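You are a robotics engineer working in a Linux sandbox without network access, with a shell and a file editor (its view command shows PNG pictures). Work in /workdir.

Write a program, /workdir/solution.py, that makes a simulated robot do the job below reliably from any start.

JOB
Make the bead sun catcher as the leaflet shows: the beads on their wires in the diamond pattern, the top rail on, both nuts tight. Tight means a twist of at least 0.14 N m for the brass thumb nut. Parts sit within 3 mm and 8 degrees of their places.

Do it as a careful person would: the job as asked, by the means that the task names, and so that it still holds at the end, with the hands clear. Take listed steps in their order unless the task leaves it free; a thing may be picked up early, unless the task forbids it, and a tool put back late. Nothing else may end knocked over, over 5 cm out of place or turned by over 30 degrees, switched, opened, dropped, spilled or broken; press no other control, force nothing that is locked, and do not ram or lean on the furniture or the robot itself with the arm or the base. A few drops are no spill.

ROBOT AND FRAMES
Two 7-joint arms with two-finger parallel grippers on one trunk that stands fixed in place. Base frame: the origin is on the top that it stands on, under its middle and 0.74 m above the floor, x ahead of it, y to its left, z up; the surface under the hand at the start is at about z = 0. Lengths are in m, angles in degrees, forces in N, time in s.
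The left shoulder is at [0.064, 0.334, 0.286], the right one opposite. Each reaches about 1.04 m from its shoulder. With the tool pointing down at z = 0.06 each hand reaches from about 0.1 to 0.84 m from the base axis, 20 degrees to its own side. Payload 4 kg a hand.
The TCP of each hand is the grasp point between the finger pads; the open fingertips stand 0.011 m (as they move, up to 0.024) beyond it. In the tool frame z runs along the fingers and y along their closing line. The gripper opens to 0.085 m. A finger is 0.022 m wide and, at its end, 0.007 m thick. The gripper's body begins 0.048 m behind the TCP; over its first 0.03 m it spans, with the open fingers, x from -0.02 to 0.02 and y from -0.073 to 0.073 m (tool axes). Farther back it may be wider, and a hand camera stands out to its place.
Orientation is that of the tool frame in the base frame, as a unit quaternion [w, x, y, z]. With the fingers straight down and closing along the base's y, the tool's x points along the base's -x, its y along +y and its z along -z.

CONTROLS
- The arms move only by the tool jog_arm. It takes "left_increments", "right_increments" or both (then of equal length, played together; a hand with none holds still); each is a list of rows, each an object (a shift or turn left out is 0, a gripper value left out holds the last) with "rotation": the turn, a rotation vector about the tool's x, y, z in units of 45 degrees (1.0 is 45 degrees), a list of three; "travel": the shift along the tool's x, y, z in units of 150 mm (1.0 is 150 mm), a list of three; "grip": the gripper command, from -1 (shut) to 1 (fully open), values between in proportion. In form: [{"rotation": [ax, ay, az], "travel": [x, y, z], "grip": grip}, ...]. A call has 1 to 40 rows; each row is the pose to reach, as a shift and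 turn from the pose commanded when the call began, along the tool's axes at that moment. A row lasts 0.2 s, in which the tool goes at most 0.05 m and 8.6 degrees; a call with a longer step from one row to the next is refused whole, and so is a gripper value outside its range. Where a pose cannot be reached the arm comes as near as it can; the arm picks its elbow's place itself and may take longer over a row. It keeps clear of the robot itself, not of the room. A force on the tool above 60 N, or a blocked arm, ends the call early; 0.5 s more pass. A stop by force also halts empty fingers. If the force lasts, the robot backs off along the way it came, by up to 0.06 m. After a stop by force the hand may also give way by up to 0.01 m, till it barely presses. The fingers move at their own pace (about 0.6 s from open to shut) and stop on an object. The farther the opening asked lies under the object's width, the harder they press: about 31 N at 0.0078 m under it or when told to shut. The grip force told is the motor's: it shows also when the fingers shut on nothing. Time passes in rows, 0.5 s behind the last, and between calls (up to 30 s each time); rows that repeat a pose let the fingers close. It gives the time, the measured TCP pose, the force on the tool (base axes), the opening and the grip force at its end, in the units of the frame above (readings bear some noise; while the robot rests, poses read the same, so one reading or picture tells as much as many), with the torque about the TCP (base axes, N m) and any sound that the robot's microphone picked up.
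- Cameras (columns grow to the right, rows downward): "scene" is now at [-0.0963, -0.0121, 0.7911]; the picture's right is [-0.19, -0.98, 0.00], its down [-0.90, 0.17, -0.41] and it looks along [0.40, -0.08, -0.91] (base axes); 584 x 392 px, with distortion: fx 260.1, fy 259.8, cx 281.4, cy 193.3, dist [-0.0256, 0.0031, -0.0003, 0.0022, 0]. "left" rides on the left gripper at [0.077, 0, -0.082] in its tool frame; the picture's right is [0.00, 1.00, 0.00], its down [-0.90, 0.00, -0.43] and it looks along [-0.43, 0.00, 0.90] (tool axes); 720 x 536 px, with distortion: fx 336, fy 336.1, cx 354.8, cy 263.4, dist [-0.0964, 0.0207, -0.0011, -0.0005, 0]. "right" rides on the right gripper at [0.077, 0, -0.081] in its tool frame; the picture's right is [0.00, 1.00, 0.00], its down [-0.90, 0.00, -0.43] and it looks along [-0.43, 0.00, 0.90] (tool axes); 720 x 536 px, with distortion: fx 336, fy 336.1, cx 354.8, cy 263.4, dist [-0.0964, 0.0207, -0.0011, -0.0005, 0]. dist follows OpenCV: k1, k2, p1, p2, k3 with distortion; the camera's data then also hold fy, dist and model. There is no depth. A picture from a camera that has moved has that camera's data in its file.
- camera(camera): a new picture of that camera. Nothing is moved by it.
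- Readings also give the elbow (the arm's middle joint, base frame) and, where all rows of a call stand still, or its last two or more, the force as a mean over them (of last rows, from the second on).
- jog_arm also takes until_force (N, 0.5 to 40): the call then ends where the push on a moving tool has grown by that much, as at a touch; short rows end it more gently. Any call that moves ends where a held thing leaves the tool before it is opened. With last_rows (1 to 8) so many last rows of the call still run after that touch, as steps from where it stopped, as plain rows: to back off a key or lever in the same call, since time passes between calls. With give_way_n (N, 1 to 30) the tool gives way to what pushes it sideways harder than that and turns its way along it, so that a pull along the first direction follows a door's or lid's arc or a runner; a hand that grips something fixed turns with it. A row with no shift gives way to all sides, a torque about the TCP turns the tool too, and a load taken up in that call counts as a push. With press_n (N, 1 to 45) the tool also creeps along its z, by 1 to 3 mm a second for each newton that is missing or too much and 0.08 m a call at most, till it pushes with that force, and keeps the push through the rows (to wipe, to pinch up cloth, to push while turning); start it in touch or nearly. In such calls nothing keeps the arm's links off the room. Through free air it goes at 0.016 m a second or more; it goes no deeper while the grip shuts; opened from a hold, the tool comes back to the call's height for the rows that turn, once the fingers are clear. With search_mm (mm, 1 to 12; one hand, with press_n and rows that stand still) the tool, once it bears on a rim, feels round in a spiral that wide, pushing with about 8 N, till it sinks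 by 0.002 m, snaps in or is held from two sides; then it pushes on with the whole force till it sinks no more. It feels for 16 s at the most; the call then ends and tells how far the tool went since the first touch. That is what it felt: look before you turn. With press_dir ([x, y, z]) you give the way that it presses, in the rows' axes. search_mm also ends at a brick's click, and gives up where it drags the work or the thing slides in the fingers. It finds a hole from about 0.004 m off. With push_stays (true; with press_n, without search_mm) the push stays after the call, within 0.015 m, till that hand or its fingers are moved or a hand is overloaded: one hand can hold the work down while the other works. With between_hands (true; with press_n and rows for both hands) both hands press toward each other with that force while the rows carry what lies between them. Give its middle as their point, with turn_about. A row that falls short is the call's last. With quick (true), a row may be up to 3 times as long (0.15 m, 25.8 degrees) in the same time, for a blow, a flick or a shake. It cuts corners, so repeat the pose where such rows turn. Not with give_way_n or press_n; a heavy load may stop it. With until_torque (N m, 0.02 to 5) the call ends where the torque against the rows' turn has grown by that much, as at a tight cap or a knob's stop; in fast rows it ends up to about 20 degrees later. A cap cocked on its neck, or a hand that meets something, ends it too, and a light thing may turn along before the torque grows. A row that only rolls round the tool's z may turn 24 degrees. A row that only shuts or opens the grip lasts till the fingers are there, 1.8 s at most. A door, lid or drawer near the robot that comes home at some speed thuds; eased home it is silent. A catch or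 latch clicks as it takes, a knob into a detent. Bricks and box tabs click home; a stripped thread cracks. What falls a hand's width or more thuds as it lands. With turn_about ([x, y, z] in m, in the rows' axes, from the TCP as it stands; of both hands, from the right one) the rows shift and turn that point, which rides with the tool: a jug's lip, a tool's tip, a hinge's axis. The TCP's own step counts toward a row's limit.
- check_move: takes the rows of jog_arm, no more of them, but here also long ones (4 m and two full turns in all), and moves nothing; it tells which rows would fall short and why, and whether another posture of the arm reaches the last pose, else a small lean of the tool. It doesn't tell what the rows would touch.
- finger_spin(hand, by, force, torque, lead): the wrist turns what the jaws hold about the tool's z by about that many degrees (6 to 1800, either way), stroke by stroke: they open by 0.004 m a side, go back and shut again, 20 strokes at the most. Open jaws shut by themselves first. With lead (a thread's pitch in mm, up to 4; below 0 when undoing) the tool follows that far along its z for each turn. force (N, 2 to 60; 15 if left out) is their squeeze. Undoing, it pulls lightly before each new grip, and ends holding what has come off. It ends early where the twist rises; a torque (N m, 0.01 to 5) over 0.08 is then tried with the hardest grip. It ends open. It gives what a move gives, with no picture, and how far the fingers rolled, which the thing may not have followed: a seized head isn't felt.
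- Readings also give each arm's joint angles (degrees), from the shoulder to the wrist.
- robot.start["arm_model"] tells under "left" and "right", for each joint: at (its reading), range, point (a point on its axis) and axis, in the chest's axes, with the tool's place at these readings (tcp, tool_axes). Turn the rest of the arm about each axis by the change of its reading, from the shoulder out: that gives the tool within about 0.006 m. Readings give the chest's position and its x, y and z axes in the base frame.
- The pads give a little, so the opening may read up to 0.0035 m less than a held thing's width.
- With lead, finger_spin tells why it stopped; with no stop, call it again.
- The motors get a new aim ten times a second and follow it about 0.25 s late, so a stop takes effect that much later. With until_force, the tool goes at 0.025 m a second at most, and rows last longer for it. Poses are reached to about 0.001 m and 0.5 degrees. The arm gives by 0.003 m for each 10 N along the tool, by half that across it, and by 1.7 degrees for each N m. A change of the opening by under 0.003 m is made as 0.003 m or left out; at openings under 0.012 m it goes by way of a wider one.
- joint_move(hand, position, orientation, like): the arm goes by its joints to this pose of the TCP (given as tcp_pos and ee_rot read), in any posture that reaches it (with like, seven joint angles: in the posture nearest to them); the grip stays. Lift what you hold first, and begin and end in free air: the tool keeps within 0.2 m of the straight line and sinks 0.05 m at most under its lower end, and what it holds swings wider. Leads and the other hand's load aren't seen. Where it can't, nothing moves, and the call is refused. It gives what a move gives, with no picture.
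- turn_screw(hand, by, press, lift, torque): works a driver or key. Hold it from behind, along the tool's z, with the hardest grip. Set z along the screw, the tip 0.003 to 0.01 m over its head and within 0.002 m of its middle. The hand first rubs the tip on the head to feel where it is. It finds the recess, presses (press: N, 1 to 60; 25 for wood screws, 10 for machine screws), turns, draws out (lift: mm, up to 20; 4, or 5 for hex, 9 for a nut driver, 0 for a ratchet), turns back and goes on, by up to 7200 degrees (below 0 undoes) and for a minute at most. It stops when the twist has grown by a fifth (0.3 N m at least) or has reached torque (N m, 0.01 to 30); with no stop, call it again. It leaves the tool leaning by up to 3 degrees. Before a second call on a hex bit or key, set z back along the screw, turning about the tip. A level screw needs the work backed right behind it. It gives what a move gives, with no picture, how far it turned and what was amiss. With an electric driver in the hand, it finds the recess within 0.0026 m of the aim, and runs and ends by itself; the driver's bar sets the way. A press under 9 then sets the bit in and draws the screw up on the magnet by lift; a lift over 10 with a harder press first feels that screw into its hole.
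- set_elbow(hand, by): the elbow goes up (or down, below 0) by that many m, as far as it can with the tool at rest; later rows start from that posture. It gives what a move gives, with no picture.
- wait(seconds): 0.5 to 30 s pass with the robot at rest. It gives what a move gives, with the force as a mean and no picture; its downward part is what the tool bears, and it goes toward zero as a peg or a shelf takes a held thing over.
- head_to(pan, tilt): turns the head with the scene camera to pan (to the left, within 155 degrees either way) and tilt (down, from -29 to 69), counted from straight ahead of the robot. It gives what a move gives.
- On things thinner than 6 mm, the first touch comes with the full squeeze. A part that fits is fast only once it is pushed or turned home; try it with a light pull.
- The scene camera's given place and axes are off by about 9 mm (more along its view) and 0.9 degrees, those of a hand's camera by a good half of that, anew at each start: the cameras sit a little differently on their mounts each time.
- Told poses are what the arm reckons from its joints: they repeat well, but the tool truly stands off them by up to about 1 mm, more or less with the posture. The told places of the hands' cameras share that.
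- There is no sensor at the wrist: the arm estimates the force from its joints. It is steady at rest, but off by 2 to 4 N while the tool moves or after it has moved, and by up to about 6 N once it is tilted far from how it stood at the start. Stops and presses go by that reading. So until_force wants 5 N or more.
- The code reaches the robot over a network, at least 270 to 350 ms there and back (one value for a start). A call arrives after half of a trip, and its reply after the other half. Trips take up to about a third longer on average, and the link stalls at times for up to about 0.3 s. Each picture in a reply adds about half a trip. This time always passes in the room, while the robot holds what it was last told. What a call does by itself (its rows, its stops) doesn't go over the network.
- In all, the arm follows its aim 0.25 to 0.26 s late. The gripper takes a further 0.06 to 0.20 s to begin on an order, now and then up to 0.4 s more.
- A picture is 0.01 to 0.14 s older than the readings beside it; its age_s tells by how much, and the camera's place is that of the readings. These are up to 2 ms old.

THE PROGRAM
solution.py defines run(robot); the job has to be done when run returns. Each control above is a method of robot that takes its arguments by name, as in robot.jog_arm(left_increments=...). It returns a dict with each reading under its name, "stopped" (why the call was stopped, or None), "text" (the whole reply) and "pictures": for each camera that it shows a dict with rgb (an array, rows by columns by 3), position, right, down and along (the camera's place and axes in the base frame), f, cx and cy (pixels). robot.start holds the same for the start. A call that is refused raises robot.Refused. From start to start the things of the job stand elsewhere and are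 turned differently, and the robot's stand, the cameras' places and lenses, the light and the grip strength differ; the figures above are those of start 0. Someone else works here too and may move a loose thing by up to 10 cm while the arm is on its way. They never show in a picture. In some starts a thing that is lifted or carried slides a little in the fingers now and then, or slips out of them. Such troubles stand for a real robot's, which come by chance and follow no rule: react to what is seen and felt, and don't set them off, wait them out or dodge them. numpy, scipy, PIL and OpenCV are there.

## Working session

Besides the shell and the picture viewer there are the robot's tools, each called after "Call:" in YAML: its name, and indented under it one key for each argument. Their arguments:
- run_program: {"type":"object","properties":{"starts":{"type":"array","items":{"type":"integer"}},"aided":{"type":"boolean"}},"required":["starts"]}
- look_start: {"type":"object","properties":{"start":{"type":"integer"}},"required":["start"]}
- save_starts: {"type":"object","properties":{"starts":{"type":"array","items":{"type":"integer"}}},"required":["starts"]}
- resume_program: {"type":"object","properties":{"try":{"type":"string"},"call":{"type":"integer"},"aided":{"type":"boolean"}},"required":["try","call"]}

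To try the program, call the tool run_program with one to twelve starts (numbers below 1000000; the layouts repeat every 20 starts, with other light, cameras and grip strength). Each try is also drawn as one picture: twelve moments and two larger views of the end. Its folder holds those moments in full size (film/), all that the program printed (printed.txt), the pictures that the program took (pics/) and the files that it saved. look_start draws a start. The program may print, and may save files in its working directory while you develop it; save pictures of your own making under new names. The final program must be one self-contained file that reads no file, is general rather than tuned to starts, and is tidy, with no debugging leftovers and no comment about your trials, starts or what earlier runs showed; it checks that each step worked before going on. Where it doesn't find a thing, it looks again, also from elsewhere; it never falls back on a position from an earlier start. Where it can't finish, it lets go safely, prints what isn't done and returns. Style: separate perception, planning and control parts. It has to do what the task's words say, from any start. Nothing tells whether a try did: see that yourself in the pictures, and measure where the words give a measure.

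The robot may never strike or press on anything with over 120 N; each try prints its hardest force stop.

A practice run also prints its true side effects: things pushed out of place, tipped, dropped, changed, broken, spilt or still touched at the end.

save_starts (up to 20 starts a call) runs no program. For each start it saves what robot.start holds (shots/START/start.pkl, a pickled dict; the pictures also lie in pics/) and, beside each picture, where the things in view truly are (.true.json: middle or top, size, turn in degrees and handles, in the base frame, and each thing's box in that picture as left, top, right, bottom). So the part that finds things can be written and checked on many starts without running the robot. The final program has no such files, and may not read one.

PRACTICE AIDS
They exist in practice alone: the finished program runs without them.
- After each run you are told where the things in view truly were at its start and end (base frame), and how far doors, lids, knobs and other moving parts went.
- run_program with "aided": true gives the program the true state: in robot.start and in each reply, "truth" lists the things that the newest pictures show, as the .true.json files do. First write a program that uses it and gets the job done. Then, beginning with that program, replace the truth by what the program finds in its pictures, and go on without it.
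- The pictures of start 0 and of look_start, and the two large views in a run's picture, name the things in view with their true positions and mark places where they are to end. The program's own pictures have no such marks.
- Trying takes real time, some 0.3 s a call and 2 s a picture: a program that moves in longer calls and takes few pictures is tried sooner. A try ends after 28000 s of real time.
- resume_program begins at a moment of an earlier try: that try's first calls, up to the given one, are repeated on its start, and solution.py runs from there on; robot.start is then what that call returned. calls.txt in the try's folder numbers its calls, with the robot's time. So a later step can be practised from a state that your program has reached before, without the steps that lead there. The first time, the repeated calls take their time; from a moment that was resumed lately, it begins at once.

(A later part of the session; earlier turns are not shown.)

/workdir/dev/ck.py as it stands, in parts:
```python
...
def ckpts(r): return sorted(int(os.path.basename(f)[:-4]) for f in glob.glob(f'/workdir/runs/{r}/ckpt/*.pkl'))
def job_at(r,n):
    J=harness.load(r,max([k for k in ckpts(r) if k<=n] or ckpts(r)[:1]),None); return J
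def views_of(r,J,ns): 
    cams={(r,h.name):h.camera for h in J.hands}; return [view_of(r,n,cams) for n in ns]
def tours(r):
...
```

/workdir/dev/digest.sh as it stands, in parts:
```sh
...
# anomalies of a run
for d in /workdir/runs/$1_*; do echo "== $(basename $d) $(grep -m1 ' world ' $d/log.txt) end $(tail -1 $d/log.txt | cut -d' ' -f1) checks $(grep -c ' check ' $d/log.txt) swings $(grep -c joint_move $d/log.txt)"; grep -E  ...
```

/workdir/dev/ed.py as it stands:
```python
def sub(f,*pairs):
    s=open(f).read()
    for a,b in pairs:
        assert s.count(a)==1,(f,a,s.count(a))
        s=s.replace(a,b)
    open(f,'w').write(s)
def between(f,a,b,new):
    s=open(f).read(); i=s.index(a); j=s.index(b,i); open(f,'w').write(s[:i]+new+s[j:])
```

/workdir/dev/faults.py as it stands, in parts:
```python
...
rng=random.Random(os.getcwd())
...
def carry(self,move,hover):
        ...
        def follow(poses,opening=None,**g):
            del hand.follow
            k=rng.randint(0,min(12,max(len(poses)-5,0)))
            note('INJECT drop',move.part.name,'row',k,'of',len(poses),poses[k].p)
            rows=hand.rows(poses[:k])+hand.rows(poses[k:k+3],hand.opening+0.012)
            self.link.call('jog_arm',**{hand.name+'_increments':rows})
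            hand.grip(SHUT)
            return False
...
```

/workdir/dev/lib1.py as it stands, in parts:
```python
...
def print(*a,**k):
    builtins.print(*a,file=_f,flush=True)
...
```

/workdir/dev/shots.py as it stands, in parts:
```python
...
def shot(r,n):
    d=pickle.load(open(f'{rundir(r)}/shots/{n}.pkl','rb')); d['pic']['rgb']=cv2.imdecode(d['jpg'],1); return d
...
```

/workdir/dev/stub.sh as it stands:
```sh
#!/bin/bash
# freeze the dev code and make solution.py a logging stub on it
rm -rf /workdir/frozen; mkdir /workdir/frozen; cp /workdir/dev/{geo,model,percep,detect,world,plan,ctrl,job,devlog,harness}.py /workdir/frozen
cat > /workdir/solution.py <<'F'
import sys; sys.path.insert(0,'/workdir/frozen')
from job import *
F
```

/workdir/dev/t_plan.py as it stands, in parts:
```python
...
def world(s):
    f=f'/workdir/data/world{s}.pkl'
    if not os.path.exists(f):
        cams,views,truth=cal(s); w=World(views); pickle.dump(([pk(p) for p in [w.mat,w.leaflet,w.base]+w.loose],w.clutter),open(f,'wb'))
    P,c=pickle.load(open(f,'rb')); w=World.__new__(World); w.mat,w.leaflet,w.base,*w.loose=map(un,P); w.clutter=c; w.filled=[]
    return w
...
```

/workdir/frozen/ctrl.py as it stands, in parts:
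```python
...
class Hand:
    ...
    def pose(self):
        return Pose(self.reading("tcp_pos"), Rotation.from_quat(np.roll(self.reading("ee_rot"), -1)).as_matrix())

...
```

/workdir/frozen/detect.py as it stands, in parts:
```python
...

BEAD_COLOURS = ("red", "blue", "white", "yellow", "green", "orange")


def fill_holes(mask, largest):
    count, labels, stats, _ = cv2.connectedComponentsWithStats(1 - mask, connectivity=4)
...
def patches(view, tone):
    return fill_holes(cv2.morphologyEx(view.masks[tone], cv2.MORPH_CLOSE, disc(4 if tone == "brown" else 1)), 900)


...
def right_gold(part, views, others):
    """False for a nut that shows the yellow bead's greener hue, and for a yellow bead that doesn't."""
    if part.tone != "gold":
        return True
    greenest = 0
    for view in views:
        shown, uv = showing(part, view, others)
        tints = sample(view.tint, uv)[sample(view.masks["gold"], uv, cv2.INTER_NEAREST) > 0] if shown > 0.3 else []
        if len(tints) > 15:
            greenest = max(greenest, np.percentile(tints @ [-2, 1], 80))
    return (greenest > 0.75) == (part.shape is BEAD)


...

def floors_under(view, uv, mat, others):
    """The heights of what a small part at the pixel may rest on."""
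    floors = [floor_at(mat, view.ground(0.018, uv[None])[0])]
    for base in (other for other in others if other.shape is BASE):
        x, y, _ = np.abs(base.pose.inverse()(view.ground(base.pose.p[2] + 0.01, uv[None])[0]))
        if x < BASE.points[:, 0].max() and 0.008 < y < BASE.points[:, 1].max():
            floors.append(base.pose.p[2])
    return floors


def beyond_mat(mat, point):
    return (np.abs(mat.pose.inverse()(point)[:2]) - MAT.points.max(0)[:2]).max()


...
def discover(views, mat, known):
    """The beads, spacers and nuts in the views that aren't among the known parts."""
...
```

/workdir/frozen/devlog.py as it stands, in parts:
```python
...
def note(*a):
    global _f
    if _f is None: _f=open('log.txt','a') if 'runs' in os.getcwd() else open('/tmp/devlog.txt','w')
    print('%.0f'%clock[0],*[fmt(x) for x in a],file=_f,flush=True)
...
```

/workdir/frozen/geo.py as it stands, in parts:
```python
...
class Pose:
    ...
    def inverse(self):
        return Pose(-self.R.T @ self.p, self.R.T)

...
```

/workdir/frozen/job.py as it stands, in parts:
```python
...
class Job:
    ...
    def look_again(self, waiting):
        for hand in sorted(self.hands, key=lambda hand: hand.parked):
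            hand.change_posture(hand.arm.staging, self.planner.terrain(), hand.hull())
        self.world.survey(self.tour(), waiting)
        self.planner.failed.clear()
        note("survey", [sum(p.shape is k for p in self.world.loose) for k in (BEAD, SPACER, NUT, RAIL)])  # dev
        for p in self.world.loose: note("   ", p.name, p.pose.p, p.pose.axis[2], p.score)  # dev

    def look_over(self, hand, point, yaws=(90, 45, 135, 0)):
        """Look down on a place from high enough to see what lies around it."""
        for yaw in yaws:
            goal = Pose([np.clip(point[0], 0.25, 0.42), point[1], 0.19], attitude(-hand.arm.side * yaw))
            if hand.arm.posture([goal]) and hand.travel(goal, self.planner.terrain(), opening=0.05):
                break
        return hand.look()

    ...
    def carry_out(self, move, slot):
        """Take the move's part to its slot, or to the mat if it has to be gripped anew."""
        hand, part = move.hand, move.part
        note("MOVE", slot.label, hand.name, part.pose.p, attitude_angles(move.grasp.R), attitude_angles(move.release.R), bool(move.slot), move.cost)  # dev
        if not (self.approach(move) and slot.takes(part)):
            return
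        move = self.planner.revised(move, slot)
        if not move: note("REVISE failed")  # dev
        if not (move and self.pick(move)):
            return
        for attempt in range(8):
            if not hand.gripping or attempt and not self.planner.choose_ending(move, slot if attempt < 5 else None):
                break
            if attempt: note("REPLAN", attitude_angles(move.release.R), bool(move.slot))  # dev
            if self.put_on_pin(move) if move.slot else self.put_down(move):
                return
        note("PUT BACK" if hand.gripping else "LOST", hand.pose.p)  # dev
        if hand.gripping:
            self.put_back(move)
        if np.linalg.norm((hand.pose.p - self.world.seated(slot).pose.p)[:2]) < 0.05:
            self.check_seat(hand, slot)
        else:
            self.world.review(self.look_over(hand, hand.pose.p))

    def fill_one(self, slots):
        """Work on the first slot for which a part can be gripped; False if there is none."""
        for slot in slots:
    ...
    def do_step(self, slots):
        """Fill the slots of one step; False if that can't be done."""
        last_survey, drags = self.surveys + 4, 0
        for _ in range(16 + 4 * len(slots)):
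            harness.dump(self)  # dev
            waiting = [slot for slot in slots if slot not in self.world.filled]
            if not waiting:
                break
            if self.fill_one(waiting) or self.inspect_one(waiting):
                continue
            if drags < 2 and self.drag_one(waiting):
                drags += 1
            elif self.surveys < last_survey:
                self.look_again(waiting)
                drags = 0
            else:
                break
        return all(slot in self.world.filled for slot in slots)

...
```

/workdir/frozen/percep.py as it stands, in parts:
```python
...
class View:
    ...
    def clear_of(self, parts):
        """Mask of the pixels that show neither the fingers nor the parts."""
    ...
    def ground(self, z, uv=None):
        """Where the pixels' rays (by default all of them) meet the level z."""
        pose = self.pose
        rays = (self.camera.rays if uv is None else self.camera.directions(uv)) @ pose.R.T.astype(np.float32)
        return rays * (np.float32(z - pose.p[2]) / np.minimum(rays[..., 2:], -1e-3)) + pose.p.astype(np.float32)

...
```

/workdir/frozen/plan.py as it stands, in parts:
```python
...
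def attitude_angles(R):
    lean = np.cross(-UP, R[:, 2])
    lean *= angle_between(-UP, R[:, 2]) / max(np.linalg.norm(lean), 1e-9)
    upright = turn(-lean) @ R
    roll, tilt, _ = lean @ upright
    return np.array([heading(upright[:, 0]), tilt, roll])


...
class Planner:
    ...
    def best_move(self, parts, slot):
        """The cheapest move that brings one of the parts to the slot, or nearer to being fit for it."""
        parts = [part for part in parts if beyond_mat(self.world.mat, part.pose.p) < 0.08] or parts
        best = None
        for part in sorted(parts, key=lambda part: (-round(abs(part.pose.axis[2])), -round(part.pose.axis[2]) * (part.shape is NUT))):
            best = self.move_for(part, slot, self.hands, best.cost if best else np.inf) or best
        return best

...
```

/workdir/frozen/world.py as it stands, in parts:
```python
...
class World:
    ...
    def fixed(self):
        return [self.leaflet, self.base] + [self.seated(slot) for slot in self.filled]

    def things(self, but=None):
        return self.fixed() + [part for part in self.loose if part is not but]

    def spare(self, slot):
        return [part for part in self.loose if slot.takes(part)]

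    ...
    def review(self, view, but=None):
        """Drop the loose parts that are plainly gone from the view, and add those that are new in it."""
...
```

Call:
run_program:
  starts: [13,14,16,18,2,9,10,11]
  aided: true

```text
start 13: the program ran to its end; ended at 1280 s after 470 calls; force stops 0; side effects: none; picture: runs/022_start13/film.png
truly, at the start (base frame, m): sun catcher base middle [0.424, 0.034, 0.068], turned 81.0 degrees; blue resin bead middle [0.217, -0.371, 0.011], turned -103.0 degrees; white resin bead middle [0.458, 0.224, 0.021], turned 129.0 degrees; red resin bead middle [0.288, -0.221, 0.021], turned -89.0 degrees; white resin bead middle [0.438, 0.329, 0.011], turned -74.0 degrees; blue resin bead middle [0.265, 0.24, 0.021], turned 106.0 degrees; white resin bead middle [0.278, -0.036, 0.021], turned -40.0 degrees; red resin bead middle [0.178, 0.324, 0.012], turned 162.0 degrees; yellow resin bead middle [0.351, -0.118, 0.021], turned 93.0 degrees; red resin bead middle [0.221, 0.176, 0.021], turned 111.0 degrees; white resin bead middle [0.333, -0.065, 0.021], turned -91.0 degrees; blue resin bead middle [0.255, 0.299, 0.021], turned -38.0 degrees; white resin bead middle [0.141, -0.147, 0.011], turned -128.0 degrees; red resin bead middle [0.38, 0.297, 0.021], turned -160.0 degrees; white resin bead middle [0.346, -0.351, 0.011], turned -57.0 degrees; blue resin bead middle [0.196, 0.224, 0.021], turned 71.0 degrees
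truly, at the end (base frame, m): sun catcher base middle [0.424, 0.036, 0.068], turned 80.0 degrees; white resin bead middle [0.418, 0.008, 0.045], turned 107.0 degrees; red resin bead middle [0.429, 0.064, 0.067], turned -95.0 degrees; blue resin bead middle [0.413, -0.022, 0.045], turned 167.0 degrees; white resin bead middle [0.413, -0.021, 0.067], turned -57.0 degrees; yellow resin bead middle [0.423, 0.036, 0.067], turned 108.0 degrees; red resin bead middle [0.418, 0.007, 0.067], turned 86.0 degrees; white resin bead middle [0.429, 0.065, 0.045], turned -65.0 degrees; blue resin bead middle [0.434, 0.092, 0.045], turned -73.0 degrees; white resin bead middle [0.429, 0.064, 0.089], turned -153.0 degrees; red resin bead middle [0.423, 0.036, 0.045], turned -165.0 degrees; white resin bead middle [0.433, 0.092, 0.067], turned -40.0 degrees; pale top rail middle [0.424, 0.036, 0.108], turned -100.0 degrees; dark side post middle [0.407, -0.061, 0.068], turned 101.0 degrees; dark side post middle [0.44, 0.132, 0.068], turned 32.0 degrees; brass thumb nut middle [0.441, 0.132, 0.122], turned 174.0 degrees
The sun catcher is made and both nuts are tight.

start 14: the program ran to its end; ended at 863 s after 424 calls; force stops 0; side effects: none; picture: runs/022_start14/film.png
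truly, at the start (base frame, m): sun catcher base middle [0.35, 0.007, 0.068], turned -90.0 degrees; blue resin bead middle [0.241, -0.198, 0.021], turned -80.0 degrees; white resin bead middle [0.208, 0.166, 0.021], turned -145.0 degrees; red resin bead middle [0.287, -0.217, 0.021], turned -90.0 degrees; white resin bead middle [0.213, 0.331, 0.012], turned 0.0 degrees; blue resin bead middle [0.332, 0.242, 0.021], turned -25.0 degrees; white resin bead middle [0.141, -0.181, 0.011], turned 59.0 degrees; red resin bead middle [0.454, 0.362, 0.011], turned -80.0 degrees; yellow resin bead middle [0.458, -0.271, 0.021], turned -180.0 degrees; red resin bead middle [0.282, 0.221, 0.021], turned -173.0 degrees; white resin bead middle [0.452, 0.02, 0.021], turned -107.0 degrees; blue resin bead middle [0.332, 0.199, 0.021], turned -160.0 degrees; white resin bead middle [0.241, -0.264, 0.021], turned 12.0 degrees; red resin bead middle [0.445, 0.205, 0.021], turned -1.0 degrees; white resin bead middle [0.287, -0.273, 0.021], turned -90.0 degrees; blue resin bead middle [0.482, 0.249, 0.011], turned 99.0 degrees
truly, at the end (base frame, m): sun catcher base middle [0.35, 0.007, 0.068], turned -90.0 degrees; blue resin bead middle [0.351, 0.065, 0.045], turned -165.0 degrees; white resin bead middle [0.35, 0.037, 0.045], turned -170.0 degrees; red resin bead middle [0.351, -0.021, 0.067], turned -85.0 degrees; white resin bead middle [0.351, 0.037, 0.089], turned -124.0 degrees; blue resin bead middle [0.351, -0.051, 0.045], turned -28.0 degrees; white resin bead middle [0.35, -0.023, 0.089], turned 73.0 degrees; red resin bead middle [0.351, 0.007, 0.045], turned -123.0 degrees; yellow resin bead middle [0.351, 0.008, 0.067], turned -138.0 degrees; red resin bead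 middle [0.351, 0.008, 0.089], turned -57.0 degrees; white resin bead middle [0.351, -0.022, 0.045], turned -142.0 degrees; blue resin bead middle [0.344, 0.119, 0.045], turned 167.0 degrees; white resin bead middle [0.351, 0.065, 0.067], turned 42.0 degrees; red resin bead middle [0.35, 0.035, 0.067], turned -22.0 degrees; white resin bead middle [0.35, -0.051, 0.067], turned -54.0 degrees; blue resin bead middle [0.351, -0.052, 0.089], turned 26.0 degrees
Not done: blue bead of row 3, wire 5 is not on; spacer 1 is not on; spacer 2 is not on; top rail is not on; nut 1 is not on; nut 2 is not on.

start 16: the program ran to its end; ended at 1585 s after 628 calls; force stops 0; side effects: none; picture: runs/022_start16/film.png
truly, at the start (base frame, m): sun catcher base middle [0.35, 0.057, 0.068], turned -90.0 degrees; blue resin bead middle [0.168, -0.181, 0.011], turned -49.0 degrees; white resin bead middle [0.17, 0.164, 0.011], turned 165.0 degrees; red resin bead middle [0.452, -0.273, 0.011], turned -14.0 degrees; white resin bead middle [0.236, 0.406, 0.011], turned 15.0 degrees; blue resin bead middle [0.369, 0.26, 0.021], turned -30.0 degrees; white resin bead middle [0.143, -0.246, 0.011], turned 47.0 degrees; red resin bead middle [0.286, 0.144, 0.021], turned -26.0 degrees; yellow resin bead middle [0.452, -0.061, 0.021], turned -70.0 degrees; red resin bead middle [0.3, 0.344, 0.021], turned 135.0 degrees; white resin bead middle [0.399, -0.155, 0.021], turned -111.0 degrees; blue resin bead middle [0.452, 0.202, 0.021], turned 10.0 degrees; white resin bead middle [0.202, -0.286, 0.011], turned -97.0 degrees; red resin bead middle [0.365, 0.208, 0.021], turned 141.0 degrees; white resin bead middle [0.287, -0.223, 0.021], turned -90.0 degrees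; blue resin bead middle [0.165, 0.307, 0.012], turned 112.0 degrees
truly, at the end (base frame, m): sun catcher base middle [0.348, 0.055, 0.068], turned -91.0 degrees; blue resin bead middle [0.346, -0.002, 0.089], turned -28.0 degrees; white resin bead middle [0.349, 0.113, 0.067], turned -163.0 degrees; red resin bead middle [0.347, 0.055, 0.089], turned 4.0 degrees; white resin bead middle [0.347, -0.002, 0.067], turned -65.0 degrees; blue resin bead middle [0.346, -0.003, 0.045], turned -52.0 degrees; white resin bead middle [0.348, 0.084, 0.089], turned -61.0 degrees; red resin bead middle [0.348, 0.084, 0.067], turned 28.0 degrees; yellow resin bead middle [0.348, 0.055, 0.067], turned -87.0 degrees; red resin bead middle [0.347, 0.025, 0.067], turned 90.0 degrees; white resin bead middle [0.347, 0.027, 0.045], turned -112.0 degrees; blue resin bead middle [0.349, 0.112, 0.045], turned 2.0 degrees; white resin bead middle [0.347, 0.026, 0.089], turned -25.0 degrees; red resin bead middle [0.348, 0.055, 0.045], turned 120.0 degrees; white resin bead middle [0.349, 0.084, 0.045], turned -72.0 degrees; blue resin bead middle [0.349, 0.113, 0.089], turned -141.0 degrees
The sun catcher is made and both nuts are tight.

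start 18: the program ran to its end; ended at 815 s after 411 calls; force stops 0; side effects: none; picture: runs/022_start18/film.png
truly, at the start (base frame, m): sun catcher base middle [0.35, 0.007, 0.068], turned -90.0 degrees; blue resin bead middle [0.151, -0.07, 0.011], turned -91.0 degrees; white resin bead middle [0.267, 0.368, 0.011], turned -59.0 degrees; red resin bead middle [0.287, -0.217, 0.021], turned -90.0 degrees; white resin bead middle [0.201, 0.284, 0.021], turned -54.0 degrees; blue resin bead middle [0.144, 0.076, 0.011], turned 37.0 degrees; white resin bead middle [0.143, -0.11, 0.011], turned -170.0 degrees; red resin bead middle [0.485, 0.365, 0.011], turned -167.0 degrees; yellow resin bead middle [0.452, 0.033, 0.021], turned 126.0 degrees; red resin bead middle [0.192, 0.157, 0.021], turned -86.0 degrees; white resin bead middle [0.335, -0.295, 0.021], turned -107.0 degrees; blue resin bead middle [0.375, 0.196, 0.021], turned -87.0 degrees; white resin bead middle [0.263, -0.365, 0.011], turned -134.0 degrees; red resin bead middle [0.204, 0.223, 0.021], turned 58.0 degrees; white resin bead middle [0.287, -0.273, 0.021], turned -90.0 degrees; blue resin bead middle [0.448, 0.233, 0.021], turned -125.0 degrees
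truly, at the end (base frame, m): sun catcher base middle [0.35, 0.007, 0.068], turned -90.0 degrees; blue resin bead middle [0.35, 0.065, 0.089], turned -60.0 degrees; white resin bead middle [0.35, -0.051, 0.067], turned -134.0 degrees; red resin bead middle [0.35, 0.007, 0.045], turned -95.0 degrees; white resin bead middle [0.351, -0.022, 0.089], turned -110.0 degrees; blue resin bead middle [0.35, -0.051, 0.089], turned -4.0 degrees; white resin bead middle [0.35, -0.023, 0.045], turned 165.0 degrees; red resin bead middle [0.354, 0.689, 0.017], turned -105.0 degrees; yellow resin bead middle [0.35, 0.006, 0.067], turned 113.0 degrees; red resin bead middle [0.35, -0.023, 0.067], turned -103.0 degrees; white resin bead middle [0.35, 0.036, 0.089], turned -56.0 degrees; blue resin bead middle [0.35, 0.064, 0.045], turned -89.0 degrees; white resin bead middle [0.35, 0.064, 0.067], turned 170.0 degrees; red resin bead middle [0.351, 0.035, 0.067], turned 31.0 degrees; white resin bead middle [0.351, 0.036, 0.045], turned -39.0 degrees; blue resin bead middle [0.35, -0.051, 0.045], turned -150.0 degrees
Not done: red bead of row 3, wire 3 is not on; spacer 1 is not on; spacer 2 is not on; top rail is not on; nut 1 is not on; nut 2 is not on.

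start 2: the program ran to its end; ended at 1524 s after 586 calls; force stops 0; side effects: none; picture: runs/022_start2/film.png
truly, at the start (base frame, m): sun catcher base middle [0.35, -0.043, 0.068], turned -90.0 degrees; blue resin bead middle [0.136, -0.327, 0.011], turned 4.0 degrees; white resin bead middle [0.271, 0.065, 0.021], turned 45.0 degrees; red resin bead middle [0.301, -0.253, 0.021], turned 73.0 degrees; white resin bead middle [0.346, 0.12, 0.021], turned -16.0 degrees; blue resin bead middle [0.287, 0.281, 0.011], turned 174.0 degrees; white resin bead middle [0.144, -0.299, 0.011], turned -169.0 degrees; red resin bead middle [0.483, 0.168, 0.011], turned 91.0 degrees; yellow resin bead middle [0.508, -0.347, 0.011], turned 59.0 degrees; red resin bead middle [0.156, 0.19, 0.012], turned 89.0 degrees; white resin bead middle [0.495, -0.292, 0.011], turned 117.0 degrees; blue resin bead middle [0.395, 0.138, 0.021], turned 70.0 degrees; white resin bead middle [0.197, -0.186, 0.021], turned -118.0 degrees; red resin bead middle [0.488, 0.112, 0.012], turned 113.0 degrees; white resin bead middle [0.334, -0.368, 0.011], turned -131.0 degrees; blue resin bead middle [0.277, 0.013, 0.021], turned 132.0 degrees
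truly, at the end (base frame, m): sun catcher base middle [0.353, -0.042, 0.068], turned -93.0 degrees; blue resin bead middle [0.357, 0.016, 0.089], turned -80.0 degrees; white resin bead middle [0.349, -0.099, 0.067], turned 23.0 degrees; red resin bead middle [0.353, -0.041, 0.045], turned 63.0 degrees; white resin bead middle [0.352, -0.07, 0.045], turned -5.0 degrees; blue resin bead middle [0.349, -0.099, 0.045], turned 167.0 degrees; white resin bead middle [0.354, -0.012, 0.089], turned 49.0 degrees; red resin bead middle [0.351, -0.071, 0.067], turned 163.0 degrees; yellow resin bead middle [0.353, -0.041, 0.067], turned 97.0 degrees; red resin bead middle [0.354, -0.013, 0.067], turned 173.0 degrees; white resin bead middle [0.355, -0.013, 0.045], turned 170.0 degrees; blue resin bead middle [0.349, -0.099, 0.089], turned -134.0 degrees; white resin bead middle [0.351, -0.07, 0.089], turned -106.0 degrees; red resin bead middle [0.352, -0.041, 0.089], turned -5.0 degrees; white resin bead middle [0.356, 0.015, 0.067], turned -119.0 degrees; blue resin bead middle [0.357, 0.017, 0.045], turned -28.0 degrees
The sun catcher is made and both nuts are tight.

start 9: the program ran to its end; ended at 1336 s after 483 calls; force stops 0; side effects: none; picture: runs/022_start9/film.png
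truly, at the start (base frame, m): sun catcher base middle [0.35, -0.093, 0.068], turned -90.0 degrees; blue resin bead middle [0.25, -0.091, 0.021], turned 138.0 degrees; white resin bead middle [0.201, 0.064, 0.021], turned 154.0 degrees; red resin bead middle [0.438, -0.423, 0.012], turned -179.0 degrees; white resin bead middle [0.413, 0.239, 0.012], turned 1.0 degrees; blue resin bead middle [0.198, 0.257, 0.011], turned -111.0 degrees; red resin bead middle [0.286, 0.201, 0.021], turned 15.0 degrees; yellow resin bead middle [0.441, -0.115, 0.021], turned 83.0 degrees; red resin bead middle [0.269, 0.01, 0.021], turned -142.0 degrees; white resin bead middle [0.436, -0.22, 0.021], turned -19.0 degrees; blue resin bead middle [0.464, 0.122, 0.021], turned -100.0 degrees; white resin bead middle [0.172, -0.295, 0.011], turned 116.0 degrees; red resin bead middle [0.364, 0.121, 0.021], turned -58.0 degrees; white resin bead middle [0.329, -0.366, 0.021], turned -58.0 degrees; blue resin bead middle [0.196, 0.148, 0.021], turned 129.0 degrees; pale top rail middle [0.163, -0.138, 0.006], turned 85.0 degrees
truly, at the end (base frame, m): sun catcher base middle [0.348, -0.094, 0.068], turned -92.0 degrees; blue resin bead middle [0.346, -0.151, 0.045], turned 91.0 degrees; white resin bead middle [0.348, -0.066, 0.045], turned 117.0 degrees; red resin bead middle [0.348, -0.094, 0.089], turned -111.0 degrees; white resin bead middle [0.349, -0.066, 0.089], turned -179.0 degrees; blue resin bead middle [0.349, -0.037, 0.089], turned -158.0 degrees; white resin bead middle [0.35, -0.037, 0.067], turned -170.0 degrees; red resin bead middle [0.349, -0.066, 0.067], turned 3.0 degrees; yellow resin bead middle [0.348, -0.093, 0.067], turned 32.0 degrees; red resin bead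 middle [0.348, -0.094, 0.045], turned -179.0 degrees; white resin bead middle [0.346, -0.123, 0.045], turned 2.0 degrees; blue resin bead middle [0.35, -0.037, 0.045], turned -97.0 degrees; white resin bead middle [0.347, -0.123, 0.089], turned 61.0 degrees; red resin bead middle [0.347, -0.123, 0.067], turned -70.0 degrees; white resin bead middle [0.346, -0.152, 0.067], turned -16.0 degrees; blue resin bead middle [0.345, -0.152, 0.089], turned 137.0 degrees
The sun catcher is made and both nuts are tight.

start 10: the program ran to its end; ended at 858 s after 419 calls; force stops 0; side effects: none; picture: runs/022_start10/film.png
truly, at the start (base frame, m): sun catcher base middle [0.35, 0.107, 0.068], turned -90.0 degrees; blue resin bead middle [0.135, 0.044, 0.011], turned 33.0 degrees; red resin bead middle [0.311, -0.106, 0.021], turned -89.0 degrees; white resin bead middle [0.264, 0.233, 0.021], turned -47.0 degrees; blue resin bead middle [0.408, 0.278, 0.021], turned 149.0 degrees; white resin bead middle [0.249, 0.064, 0.021], turned 129.0 degrees; red resin bead middle [0.353, 0.322, 0.021], turned 138.0 degrees; yellow resin bead middle [0.424, -0.077, 0.021], turned -153.0 degrees; red resin bead middle [0.196, 0.172, 0.021], turned -70.0 degrees; white resin bead middle [0.37, -0.191, 0.021], turned -155.0 degrees; blue resin bead middle [0.279, 0.177, 0.021], turned -10.0 degrees; white resin bead middle [0.233, 0.012, 0.021], turned 127.0 degrees; red resin bead middle [0.148, 0.315, 0.011], turned 103.0 degrees; white resin bead middle [0.45, -0.22, 0.012], turned 55.0 degrees; blue resin bead middle [0.468, 0.259, 0.021], turned -9.0 degrees; pale top rail middle [0.138, -0.132, 0.011], turned -112.0 degrees
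truly, at the end (base frame, m): sun catcher base middle [0.35, 0.106, 0.068], turned -90.0 degrees; blue resin bead middle [0.349, 0.048, 0.089], turned 87.0 degrees; white resin bead middle [0.349, 0.164, 0.067], turned 117.0 degrees; red resin bead middle [0.349, 0.106, 0.045], turned -79.0 degrees; white resin bead middle [0.349, 0.136, 0.045], turned -78.0 degrees; blue resin bead middle [0.349, 0.164, 0.045], turned 140.0 degrees; white resin bead middle [0.349, 0.077, 0.089], turned 114.0 degrees; red resin bead middle [0.737, 0.462, 0.012], turned 176.0 degrees; yellow resin bead middle [0.349, 0.106, 0.067], turned -150.0 degrees; red resin bead middle [0.349, 0.077, 0.067], turned -106.0 degrees; white resin bead middle [0.35, 0.048, 0.067], turned -156.0 degrees; blue resin bead middle [0.349, 0.164, 0.089], turned 41.0 degrees; white resin bead middle [0.35, 0.077, 0.045], turned 150.0 degrees; red resin bead middle [0.349, 0.135, 0.067], turned -150.0 degrees; white resin bead middle [0.349, 0.136, 0.089], turned -118.0 degrees; blue resin bead middle [0.349, 0.048, 0.045], turned -29.0 degrees
Not done: red bead of row 3, wire 3 is not on; spacer 1 is not on; spacer 2 is not on; top rail is not on; nut 1 is not on; nut 2 is not on.

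start 11: the program ran to its end; ended at 772 s after 388 calls; force stops 0; side effects: none; picture: runs/022_start11/film.png
truly, at the start (base frame, m): sun catcher base middle [0.35, 0.007, 0.068], turned -90.0 degrees; blue resin bead middle [0.165, -0.279, 0.011], turned 16.0 degrees; white resin bead middle [0.246, 0.232, 0.021], turned 173.0 degrees; red resin bead middle [0.332, -0.316, 0.011], turned 98.0 degrees; white resin bead middle [0.405, 0.235, 0.021], turned 67.0 degrees; blue resin bead middle [0.283, 0.092, 0.021], turned -98.0 degrees; white resin bead middle [0.156, -0.173, 0.011], turned -131.0 degrees; red resin bead middle [0.484, 0.181, 0.011], turned -178.0 degrees; yellow resin bead middle [0.339, -0.253, 0.021], turned 170.0 degrees; red resin bead middle [0.196, 0.09, 0.021], turned 42.0 degrees; white resin bead middle [0.458, -0.062, 0.021], turned -11.0 degrees; blue resin bead middle [0.287, 0.197, 0.021], turned -78.0 degrees; white resin bead middle [0.237, -0.16, 0.021], turned 160.0 degrees; red resin bead middle [0.339, 0.184, 0.021], turned -123.0 degrees; white resin bead middle [0.39, -0.349, 0.011], turned -118.0 degrees; blue resin bead middle [0.447, 0.308, 0.021], turned 74.0 degrees
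truly, at the end (base frame, m): sun catcher base middle [0.35, 0.007, 0.068], turned -90.0 degrees; blue resin bead middle [0.35, -0.051, 0.089], turned 71.0 degrees; white resin bead middle [0.35, 0.036, 0.089], turned 148.0 degrees; red resin bead middle [0.35, 0.035, 0.067], turned 99.0 degrees; white resin bead middle [0.35, -0.022, 0.045], turned 41.0 degrees; blue resin bead middle [0.329, -0.007, 0.045], turned -139.0 degrees; white resin bead middle [0.35, -0.022, 0.089], turned -119.0 degrees; red resin bead middle [0.35, 0.007, 0.089], turned -177.0 degrees; yellow resin bead middle [0.35, 0.007, 0.067], turned 180.0 degrees; red resin bead middle [0.35, -0.023, 0.067], turned 117.0 degrees; white resin bead middle [0.351, 0.036, 0.045], turned -12.0 degrees; blue resin bead middle [0.35, 0.065, 0.045], turned -100.0 degrees; white resin bead middle [0.35, 0.064, 0.067], turned 175.0 degrees; red resin bead middle [0.35, 0.006, 0.045], turned -148.0 degrees; white resin bead middle [0.35, -0.052, 0.067], turned -84.0 degrees; blue resin bead middle [0.35, -0.052, 0.045], turned 41.0 degrees
Not done: blue bead of row 3, wire 5 is not on; spacer 1 is not on; spacer 2 is not on; top rail is not on; nut 1 is not on; nut 2 is not on.
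```

```bash
cd /workdir
for d in runs/022_*; do echo "== $(basename $d)"; grep -E "INJECT| new | survey |FAILED|DRAG|NOT SEATED|PUT BACK|REPLAN|refind|INSPECT" $d/log.txt | awk '$1>40' | sed -E 's/INJECT drop/DROP/; s/\[-?0.0000 -?0.0000 -?1.0000\]/up/; s/(0\.[0-9]{3})[0-9]/\1/g; s/ bead//; s/ of [0-9]+//' | cut -c1-75 | tr '\n' ';' | cut -c1-1000; echo; done
```

```text
== 022_start10
114 PICK FAILED 0.000;116 new white [0.242 -0.043 0.021] up 0.782;158 DROP red row 5 [0.351 0.193 0.166];172 NOT SEATED red of row 1, wire 3;172 new red [0.492 0.234 0.012] [0.999 0.013 0.021] 0.541;237 new blue [0.404 0.285 0.021] up 0.660;373 DROP red row 3 [0.195 0.289 0.164];430 new red [0.102 0.506 0.011] up 0.739;438 DROP red row 8 [0.391 0.238 0.169];688 survey (2 2 2 1);736 survey (2 2 2 1);784 survey (2 2 2 1);834 survey (2 2 2 1);

== 022_start11
175 DROP white row 3 [0.436 -0.041 0.164];182 new white [0.436 -0.043 0.021] up 0.767;410 DROP blue row 6 [0.322 -0.001 0.164];424 NOT SEATED blue of row 3, wire 1;503 DROP red row 4 [0.456 0.147 0.164];511 new red [0.461 0.151 0.021] up 0.567;596 survey (2 2 2 1);647 survey (2 2 2 1);697 survey (2 2 2 1);747 survey (2 2 2 1);

== 022_start13
231 DROP white row 4 [0.346 -0.029 0.164];244 NOT SEATED white of row 2, wire 1;244 new white [0.340 -0.031 0.021] up 0.678;411 new blue [0.285 -0.186 0.022] [0.999 -0.044 -0.010] 0.595;524 DROP white row 0 [0.143 -0.138 0.128];531 new white [0.076 -0.125 0.011] up 0.616;632 DROP spacer row 4 [0.326 0.035 0.213];648 NOT SEATED spacer 1;648 new spacer [0.322 0.040 0.044] up 0.756;745 DROP rail row 4 [0.193 0.001 0.172];755 new rail [0.192 -0.001 0.017] [-0.093 -0.050 0.994] 0.890;

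== 022_start14
212 DROP blue row 5 [0.343 0.118 0.166];226 NOT SEATED blue of row 1, wire 5;506 DROP red row 2 [0.285 0.211 0.163];515 new red [0.284 0.214 0.021] up 0.551;529 DROP red row 1 [0.285 0.206 0.163];535 new red [0.081 0.109 0.012] [0.997 -0.067 -0.031] 0.524;686 survey (2 2 2 1);736 survey (2 2 2 1);786 survey (2 2 2 1);838 survey (2 2 2 1);

== 022_start16
85 DROP blue row 2 [0.451 0.202 0.163];92 new blue [0.451 0.201 0.021] up 0.574;379 DROP white row 8 [0.286 0.129 0.165];394 NOT SEATED white of row 2, wire 5;394 new white [0.274 0.133 0.021] up 0.483;450 DROP blue row 6 [0.281 -0.074 0.165];466 NOT SEATED blue of row 3, wire 1;466 new blue [0.274 -0.079 0.021] up 0.562;670 DROP spacer row 2 [0.466 -0.008 0.212];684 NOT SEATED spacer 1;700 DROP spacer row 8 [0.308 0.284 0.300];757 survey (2 2 2 1);881 DROP nut row 6 [0.397 0.202 0.169];891 new nut [0.408 0.196 0.018] up 0.552;1152 DROP nut row 8 [0.423 0.237 0.167];1194 survey (2 0 1 0);1194 DRAG nut [0.487 0.208 0.010] left [-150.0 0.000 0.000] [0.012 0.021 0.;1261 survey (2 0 1 0);1284 PICK FAILED 0.011;1306 new nut [0.572 0.358 0.010] [0.999 -0.016 0.008] 0.486;

== 022_start18
121 DROP white row 7 [0.345 -0.099 0.166];135 NOT SEATED white of row 1, wire 2;135 new white [0.312 -0.140 0.022] [-0.879 0.475 -0.028] 0.535;238 DROP blue row 6 [0.264 0.007 0.164];251 NOT SEATED blue of row 1, wire 5;330 DROP red row 3 [0.470 0.326 0.163];545 new blue [0.268 0.006 0.021] up 0.540;654 survey (2 2 2 1);698 survey (2 2 2 1);746 survey (2 2 2 1);790 survey (2 2 2 1);

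== 022_start2
85 DROP blue row 7 [0.357 -0.060 0.164];100 NOT SEATED blue of row 1, wire 1;114 DROP blue row 0 [0.270 0.018 0.133];121 new blue [0.299 0.062 0.022] [-0.849 0.526 -0.024] 0.556;241 DRAG blue [0.299 0.062 0.022] right [0.000 0.000 0.000] [0.010 0.059 0.;304 survey (13 2 2 1);350 DROP blue row 10 [0.370 -0.222 0.167];359 new blue [0.402 -0.329 0.022] [0.999 -0.020 0.003] 0.623;697 REPLAN [-60.0 -48.5 -0.000] False;713 new red [0.381 -0.263 0.021] up 0.659;905 DROP nut row 2 [0.463 -0.138 0.170];918 NOT SEATED nut 1;918 new nut [0.465 -0.135 0.018] up 0.657;932 DROP nut row 1 [0.466 -0.135 0.168];1219 survey (2 0 1 0);

== 022_start9
286 DROP yellow row 4 [0.380 -0.100 0.163];299 NOT SEATED yellow of row 2, wire 3;375 INSPECT nut [0.349 -0.317 0.018];382 INSPECT nut [0.391 0.172 0.018];432 survey (8 2 2 1);467 PICK FAILED 0.002;553 DROP white row 0 [0.198 -0.294 0.127];562 new white [0.129 -0.377 0.011] up 0.631;719 DROP spacer row 4 [0.402 -0.278 0.213];726 new spacer [0.410 -0.288 0.044] up 0.695;738 DROP spacer row 0 [0.410 -0.287 0.179];745 new spacer [0.413 -0.286 0.044] up 0.482;851 DROP nut row 0 [0.348 -0.317 0.136];858 new nut [0.349 -0.316 0.018] up 0.564;
```

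```bash
cd /workdir; cat dev/ck.py dev/shots.py; grep -n -A14 "INJECT drop blue" runs/022_start11/log.txt | grep -E "camera|INJECT|SEATED|seat" | cut -c1-120; grep -n -A14 "INJECT drop blue" runs/022_start14/log.txt | grep -E "camera|INJECT|SEATED|seat" | cut -c1-120; ls runs/022_start11/ckpt runs/022_start14/ckpt | tr '\n' ' '
```

```text
# offline access to a dev run: checkpoints, views
import sys; sys.path.insert(0,'/workdir/dev')
from phase import *
import job, harness, glob, os, detect
def ckpts(r): return sorted(int(os.path.basename(f)[:-4]) for f in glob.glob(f'/workdir/runs/{r}/ckpt/*.pkl'))
def job_at(r,n):
    J=harness.load(r,max([k for k in ckpts(r) if k<=n] or ckpts(r)[:1]),None); return J
def views_of(r,J,ns): 
    cams={(r,h.name):h.camera for h in J.hands}; return [view_of(r,n,cams) for n in ns]
def tours(r):
    out=[];cur=[]
    for l in open(f'/workdir/runs/{r}/log.txt'):
        w=l.split()
        if len(w)>2 and w[2]=='camera': cur.append(int(w[1][1:]))
        elif len(w)>2 and w[2]=='joint_move': cur=[]
        elif len(w)>1 and w[1] in('world','survey'): out.append(cur[-12:]); cur=[]
    return out
import pickle,sys,glob,os,cv2,numpy as np
sys.path.insert(0,'/workdir'); sys.path.insert(0,'/workdir/dev')
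from mont import mont
def rundir(r): return r if '/' in r else sorted(glob.glob(f'/workdir/runs/{r}*'))[-1]
def shot(r,n):
    d=pickle.load(open(f'{rundir(r)}/shots/{n}.pkl','rb')); d['pic']['rgb']=cv2.imdecode(d['jpg'],1); return d
if __name__=='__main__':
    r,out,cols,scale=sys.argv[1],sys.argv[2],int(sys.argv[3]),float(sys.argv[4]); box=eval(sys.argv[5]) if sys.argv[5]!='-' else (0,0,720,536)
    ims=[]
    for n in sys.argv[6:]:
        i=shot(r,n)['pic']['rgb'][box[1]:box[3],box[0]:box[2],::-1]; i=cv2.resize(i,None,fx=scale,fy=scale,interpolation=cv2.INTER_CUBIC if scale>1 else cv2.INTER_AREA)
        cv2.putText(i,n,(3,14),0,0.5,(0,255,255),1); ims.append(i)
    while len(ims)%cols: ims.append(ims[0]*0)
    cv2.imwrite(f'/workdir/v/{out}.png',np.vstack([np.hstack(ims[k:k+cols]) for k in range(0,len(ims),cols)]))
284:410 INJECT drop blue bead row 6 of 12 [0.3223 -0.0018 0.1644]
288-415   #208 camera right rt 689
290-415 seat blue bead of row 3, wire 1 [-0.1010 -0.2345 1.6] 0.0758 (0.0000 1.0)
292-419   #211 camera right rt 695
294-419 seat blue bead of row 3, wire 1 [-0.1356 -0.2001 1.5] 0.0925 (0.0000 1.0)
296-424   #214 camera right rt 702
298-424 seat blue bead of row 3, wire 1 [-0.1062 0.4569 -0.3183] 0.0941 (0.0000 1.0)
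140:212 INJECT drop blue bead row 5 of 11 [0.3435 0.1182 0.1664]
144-217   #93 camera left rt 417
146-217 seat blue bead of row 1, wire 5 [-0.2231 -0.0349 0.8738] 0.0712 (0.0000 1.0)
148-221   #96 camera left rt 423
150-221 seat blue bead of row 1, wire 5 [-0.2076 -0.0789 -0.3739] 0.0527 (0.0000 1.0)
152-226   #99 camera left rt 430
154-226 seat blue bead of row 1, wire 5 [0.1128 -0.2195 -0.9625] 0.0480 (0.0000 1.0)
runs/022_start11/ckpt: 113.pkl 132.pkl 149.pkl 167.pkl 182.pkl 197.pkl 20.pkl 214.pkl 233.pkl 249.pkl 264.pkl 279.pkl 294.pkl 318.pkl 339.pkl 363.pkl 37.pkl 384.pkl 54.pkl 69.pkl 82.pkl 97.pkl  runs/022_start14/ckpt: 116.pkl 133.pkl 148.pkl 163.pkl 180.pkl 197.pkl 20.pkl 214.pkl 233.pkl 248.pkl 261.pkl 293.pkl 330.pkl 354.pkl 37.pkl 375.pkl 399.pkl 420.pkl 52.pkl 67.pkl 82.pkl 99.pkl 
```

```bash
cd /workdir/dev; python - <<'E'
from ed import *
sub('detect.py',
("""    for base in (other for other in others if other.shape is BASE):
        x, y, _ = np.abs(base.pose.inverse()(view.ground(base.pose.p[2] + 0.01, uv[None])[0]))
        if x < BASE.points[:, 0].max() and 0.008 < y < BASE.points[:, 1].max():
            floors.append(base.pose.p[2])
    return floors
""","""    return floors + [base.pose.p[2] for base in others
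                     if base.shape is BASE and on_ledge(base, view.ground(base.pose.p[2] + 0.01, uv[None])[0])]
"""),
("""def floors_under(view""",'''def on_ledge(base, point):
    """Whether a place is over the base's top and off its pins."""
    x, y, _ = base.pose.inverse()(point)
    return abs(x) < BASE.points[:, 0].max() and abs(y) < BASE.points[:, 1].max() and np.hypot(x - np.r_[WIRES, POSTS], y).min() > 0.009


def floors_under(view'''),
("""        for view in views:
            mask = patches(view, "gold" if colour == "yellow" else colour) & view.clear_of(known + found)
""","""        for view in views:
            hiding = [part for part in known + found if part.shape is not BASE or colour in WOODEN_COLOURS]
            mask = patches(view, "gold" if colour == "yellow" else colour) & view.clear_of(hiding)
"""),
('''BEAD_COLOURS = ("red", "blue", "white", "yellow", "green", "orange")
''','''BEAD_COLOURS = ("red", "blue", "white", "yellow", "green", "orange")
# colours that patches of the base's wood can have
WOODEN_COLOURS = ("orange", "brown")
'''))
sub('plan.py',
("""        parts = [part for part in parts if beyond_mat(self.world.mat, part.pose.p) < 0.08] or parts
""","""        parts = ([part for part in parts if on_ledge(self.world.base, part.pose.p)]
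                 or [part for part in parts if beyond_mat(self.world.mat, part.pose.p) < 0.08] or parts)
"""))
E
cat > t_ledge.py <<'E'
from ck import *
import time
for r,n,ns in (('022_start11',214,(208,211,214)),('022_start14',99,(93,96,99))):
    J=job_at(r,n); W=J.world
    for k,v in zip(ns,views_of(r,J,ns)):
        t=time.time(); f=detect.discover([v],W.mat,W.things()); print(r,k,[(p.name,p.pose.p.round(3),round(p.score,2)) for p in f],round(time.time()-t,1))
    J=job_at(r,999); W=J.world
    for T in tours(r)[1:3]:
        t=time.time(); f=detect.discover(views_of(r,J,T),W.mat,W.fixed()); print(r,'tour',[(p.name,p.pose.p.round(3),round(p.score,2)) for p in f if p.name=='blue bead'],len(f),round(time.time()-t,1))
    W.loose=f; slot=[s for st in J.steps for s in st if s not in W.filled][0]
    for h in J.hands: h.link=type('L',(),{'readings':shot(r,T[-1])['read']})()
    m=J.planner.best_move(W.spare(slot),slot); print(slot.label,m and (m.hand.name,job.attitude_angles(m.grasp.R),m.cost,bool(m.slot)))
E
python t_ledge.py
```

```text
022_start11 208 [] 0.3
022_start11 211 [] 0.2
022_start11 214 [] 0.5
022_start11 tour [('blue bead', array([ 0.328, -0.007,  0.045]), np.float64(0.58))] 7 19.3
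022_start11 tour [('blue bead', array([ 0.328, -0.007,  0.045]), np.float64(0.46))] 7 13.5
blue bead of row 3, wire 5 ('right', array([180., -20.,   0.]), np.float64(2.8008903870450776), True)
022_start14 93 [] 0.1
022_start14 96 [] 0.4
022_start14 99 [('blue bead', array([0.344, 0.117, 0.045]), np.float64(0.58))] 0.6
022_start14 tour [('blue bead', array([0.345, 0.118, 0.045]), np.float64(0.47))] 7 12.3
022_start14 tour [('blue bead', array([0.345, 0.118, 0.045]), np.float64(0.53))] 7 9.5
blue bead of row 3, wire 5 ('left', array([-90.,  10.,   0.]), np.float64(0.6876932028813618), True)
```

```bash
cd /workdir/dev; cat > t_false.py <<'E'
from ck import *
import time,sys
for d in sorted(glob.glob('/workdir/runs/021_*'))[int(sys.argv[1])::2]:
    r=os.path.basename(d); cams=sorted(int(f[:-4]) for f in os.listdir(d+'/shots')); out=[]; n=0; t=time.time()
    for c in ckpts(r):
        J=job_at(r,c); W=J.world
        ns=[k for k in cams if k<=c][-1:]+[k for k in cams if k>c][:1]
        for k,v in zip(ns,views_of(r,J,ns)):
            n+=1
            out+=[(k,p.name,p.pose.p.round(3).tolist(),round(float(p.score),2)) for p in detect.discover([v],W.mat,W.things()) if np.linalg.norm((p.pose.p-W.base.pose.p)[:2])<0.16]
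    J=job_at(r,0); W=J.world
    f=detect.discover(views_of(r,J,tours(r)[0]),W.mat,W.fixed()+[p for p in W.loose if p.name=='rail'])
    print(r,n,round(time.time()-t),len(f),out,flush=True)
E
(python t_false.py 0 > /tmp/f0 2>&1 & python t_false.py 1 > /tmp/f1 2>&1; wait); cat /tmp/f0 /tmp/f1 | cut -c1-400
```

```text
021_start41 45 22 21 []
021_start43 53 28 21 []
021_start45 45 27 21 [(199, 'blue bead', [0.336, 0.057, 0.021], 0.52)]
021_start47 41 23 21 []
021_start49 41 24 21 []
021_start51 41 24 21 []
021_start42 41 26 21 []
021_start44 45 24 21 []
021_start46 47 24 21 []
021_start48 43 31 21 []
021_start50 41 23 21 []
021_start52 45 24 21 []
```

```bash
cd /workdir; awk '$1>=1190 && $1<=1310' runs/022_start16/log.txt | grep -vE " check |joint_move|jog_arm [lr] [0-9]+  \[[^ ]+ [^ ]+ 0\.[123]| camera " | sed -E 's/stopped in row [0-9]+ \((left|right) hand\)//; s/; the commanded.*//; s/J \([^)]*\)//; s/the force on the tool changed by as much as was asked/touch/' | grep -vE " (green|orange) | base " | cut -c1-170 | head -30; grep -E "camera" runs/022_start16/log.txt | awk '$1>=1194 && $1<=1290 {printf "%s:%s ",$1,$2}'
```

```text
1194 seat nut 2 [0.1210 -0.7249 -3.0] 0.0578 (0.3704 3.5)
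1194 survey (2 0 1 0)
1194     nut [0.4875 0.2089 0.0108] 0.0213 0.4397
1194 DRAG nut [0.4875 0.2089 0.0108] left [-150.0 0.0000 0.0000] [0.0125 0.0217 0.0000]
1212 sharpen nut [0.4875 0.2089 0.0108] nut [0.4873 0.2086 0.0108] [-0.8042 -0.5941 -0.0198] 0.5470 (2.0 1.0)
1216   #531 jog_arm l 3 {'until_force': 8} [0.4877 0.2091 0.0581]  F (1 -1 0) op 0.0000 24  
1219   #532 jog_arm l 11 {'until_force': 5} [0.4880 0.2090 0.0451]  F (0 1 1) op 0.0000 24 : touch
1222   #533 jog_arm l 8 {'press_n': 8, 'press_dir': [0.0, -0.0, 0.9999999999999999]} [0.5002 0.2306 0.0464]  F (0 0 7) op 0.0000 24  
1228 sharpen nut [0.4999 0.2303 0.0109] nut [0.5003 0.2301 0.0109] [-0.8034 -0.5948 -0.0284] 0.0944 (0.0128 1.0)
1261 seat nut 2 [-0.2022 1.0 1.1] 0.0690 (0.3750 4.0)
1261 survey (2 0 1 0)
1261     nut [0.4846 0.2196 0.0109] 0.0512 0.4501
1261 MOVE nut 2 left [0.4846 0.2196 0.0109] [-175.7 -30.0 0.0000] [-60.0 45.1 -0.0000] False 9.9
1279   #565 jog_arm l 11  [0.4602 0.2184 0.0956]  F (2 2 -1) op 0.0363 0  
1279 sharpen nut [0.4846 0.2196 0.0109] nut [0.4854 0.2200 0.0107] [-0.9928 -0.0906 -0.0783] 0.5667 (2.0 1.0)
1282   #567 jog_arm l 2  [0.4612 0.2177 0.0690]  F (2 1 0) op 0.0363 0  
1284   #568 jog_arm l 2 {'until_force': 8} [0.4703 0.2190 0.0428]  F (2 1 -1) op 0.0363 0 : touch
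1284 PICK FAILED 0.0119
1286   #569 jog_arm l 4  [0.4544 0.2168 0.0937]  F (3 1 -2) op 0.0363 0  
1286 sharpen nut [0.4847 0.2200 0.0114] nut [0.4852 0.2200 0.0112] [-0.9876 -0.0824 -0.1336] 0.4820 (2.0 1.0)
1286 MOVE nut 2 left [0.4846 0.2199 0.0117] [-175.3 -20.0 -0.0000] [-120.0 -12.3 0.0000] False 11.6
1291   #572 jog_arm l 10  [0.4698 0.2192 0.0969]  F (1 0 0) op 0.0363 0  
1291 sharpen nut [0.4846 0.2199 0.0117] nut [0.4842 0.2199 0.0116] [-0.9914 -0.0953 -0.0892] 0.5252 (2.0 1.0)
1293   #574 jog_arm l 2  [0.4707 0.2181 0.0697]  F (2 2 0) op 0.0276 0  
1296   #575 jog_arm l 2 {'until_force': 8} [0.4773 0.2188 0.0314]  F (3 1 0) op 0.0276 0  
1297   #576 jog_arm l 1  [0.4770 0.2187 0.0313]  F (3 1 1) op 0.0219 30  
1299   #577 jog_arm l 5  [0.4665 0.2180 0.0945]  F (2 1 -2) op 0.0219 30  
1303 LOST [0.4328 0.2925 0.1683]
1306 new nut [0.5723 0.3587 0.0108] [0.9998 -0.0167 0.0080] 0.4865
1306 MOVE nut 2 left [0.5723 0.3587 0.0108] [-0.9588 -20.0 -0.0000] [-120.0 57.5 -0.0000] False 7.9
1194:#524 1194:#525 1212:#530 1228:#537 1241:#545 1241:#546 1245:#548 1245:#549 1248:#551 1248:#552 1252:#554 1252:#555 1257:#557 1257:#558 1261:#560 1261:#561 1279:#566 1286:#570 
```

```bash
cd /workdir/dev; python - <<'E'
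from ed import *
sub('job.py',
("""        hand, part = move.hand, move.part
        note("MOVE",""","""        hand, part, stock = move.hand, move.part, len(self.world.spare(slot))
        note("MOVE","""),
("""            self.world.review(self.look_over(hand, hand.pose.p))
""","""            self.world.review(self.look_over(hand, hand.pose.p))
        if slot not in self.world.filled and len(self.world.spare(slot)) < stock:
            self.look_again([slot])
"""),
("""        last_survey, drags = self.surveys + 4, 0
""","""        surveys = drags = 0
"""),
("""            elif self.surveys < last_survey:
                self.look_again(waiting)
                drags = 0
""","""            elif surveys < 4:
                self.look_again(waiting)
                surveys, drags = surveys + 1, 0
"""))
E
cat >> faults.py <<'E'
def nut_faults():
    re0=Job.regrip_nut; left=[1]; k=[rng.randint(1,5)]
    def regrip_nut(self,hand,slot):
        r=re0(self,hand,slot); k[0]-=1
        if k[0]==0: note('INJECT nut unseen'); return None
        return r
    Job.regrip_nut=regrip_nut
E
cd ..; dev/stub.sh; cp dev/faults.py frozen/; printf "import faults\nfaults.base_faults(); faults.nut_faults(); faults.P[BEAD]=0.12; faults.LEFT[BEAD]=2\n" >> solution.py; python -c "import solution"
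```

```text
(no output)
```

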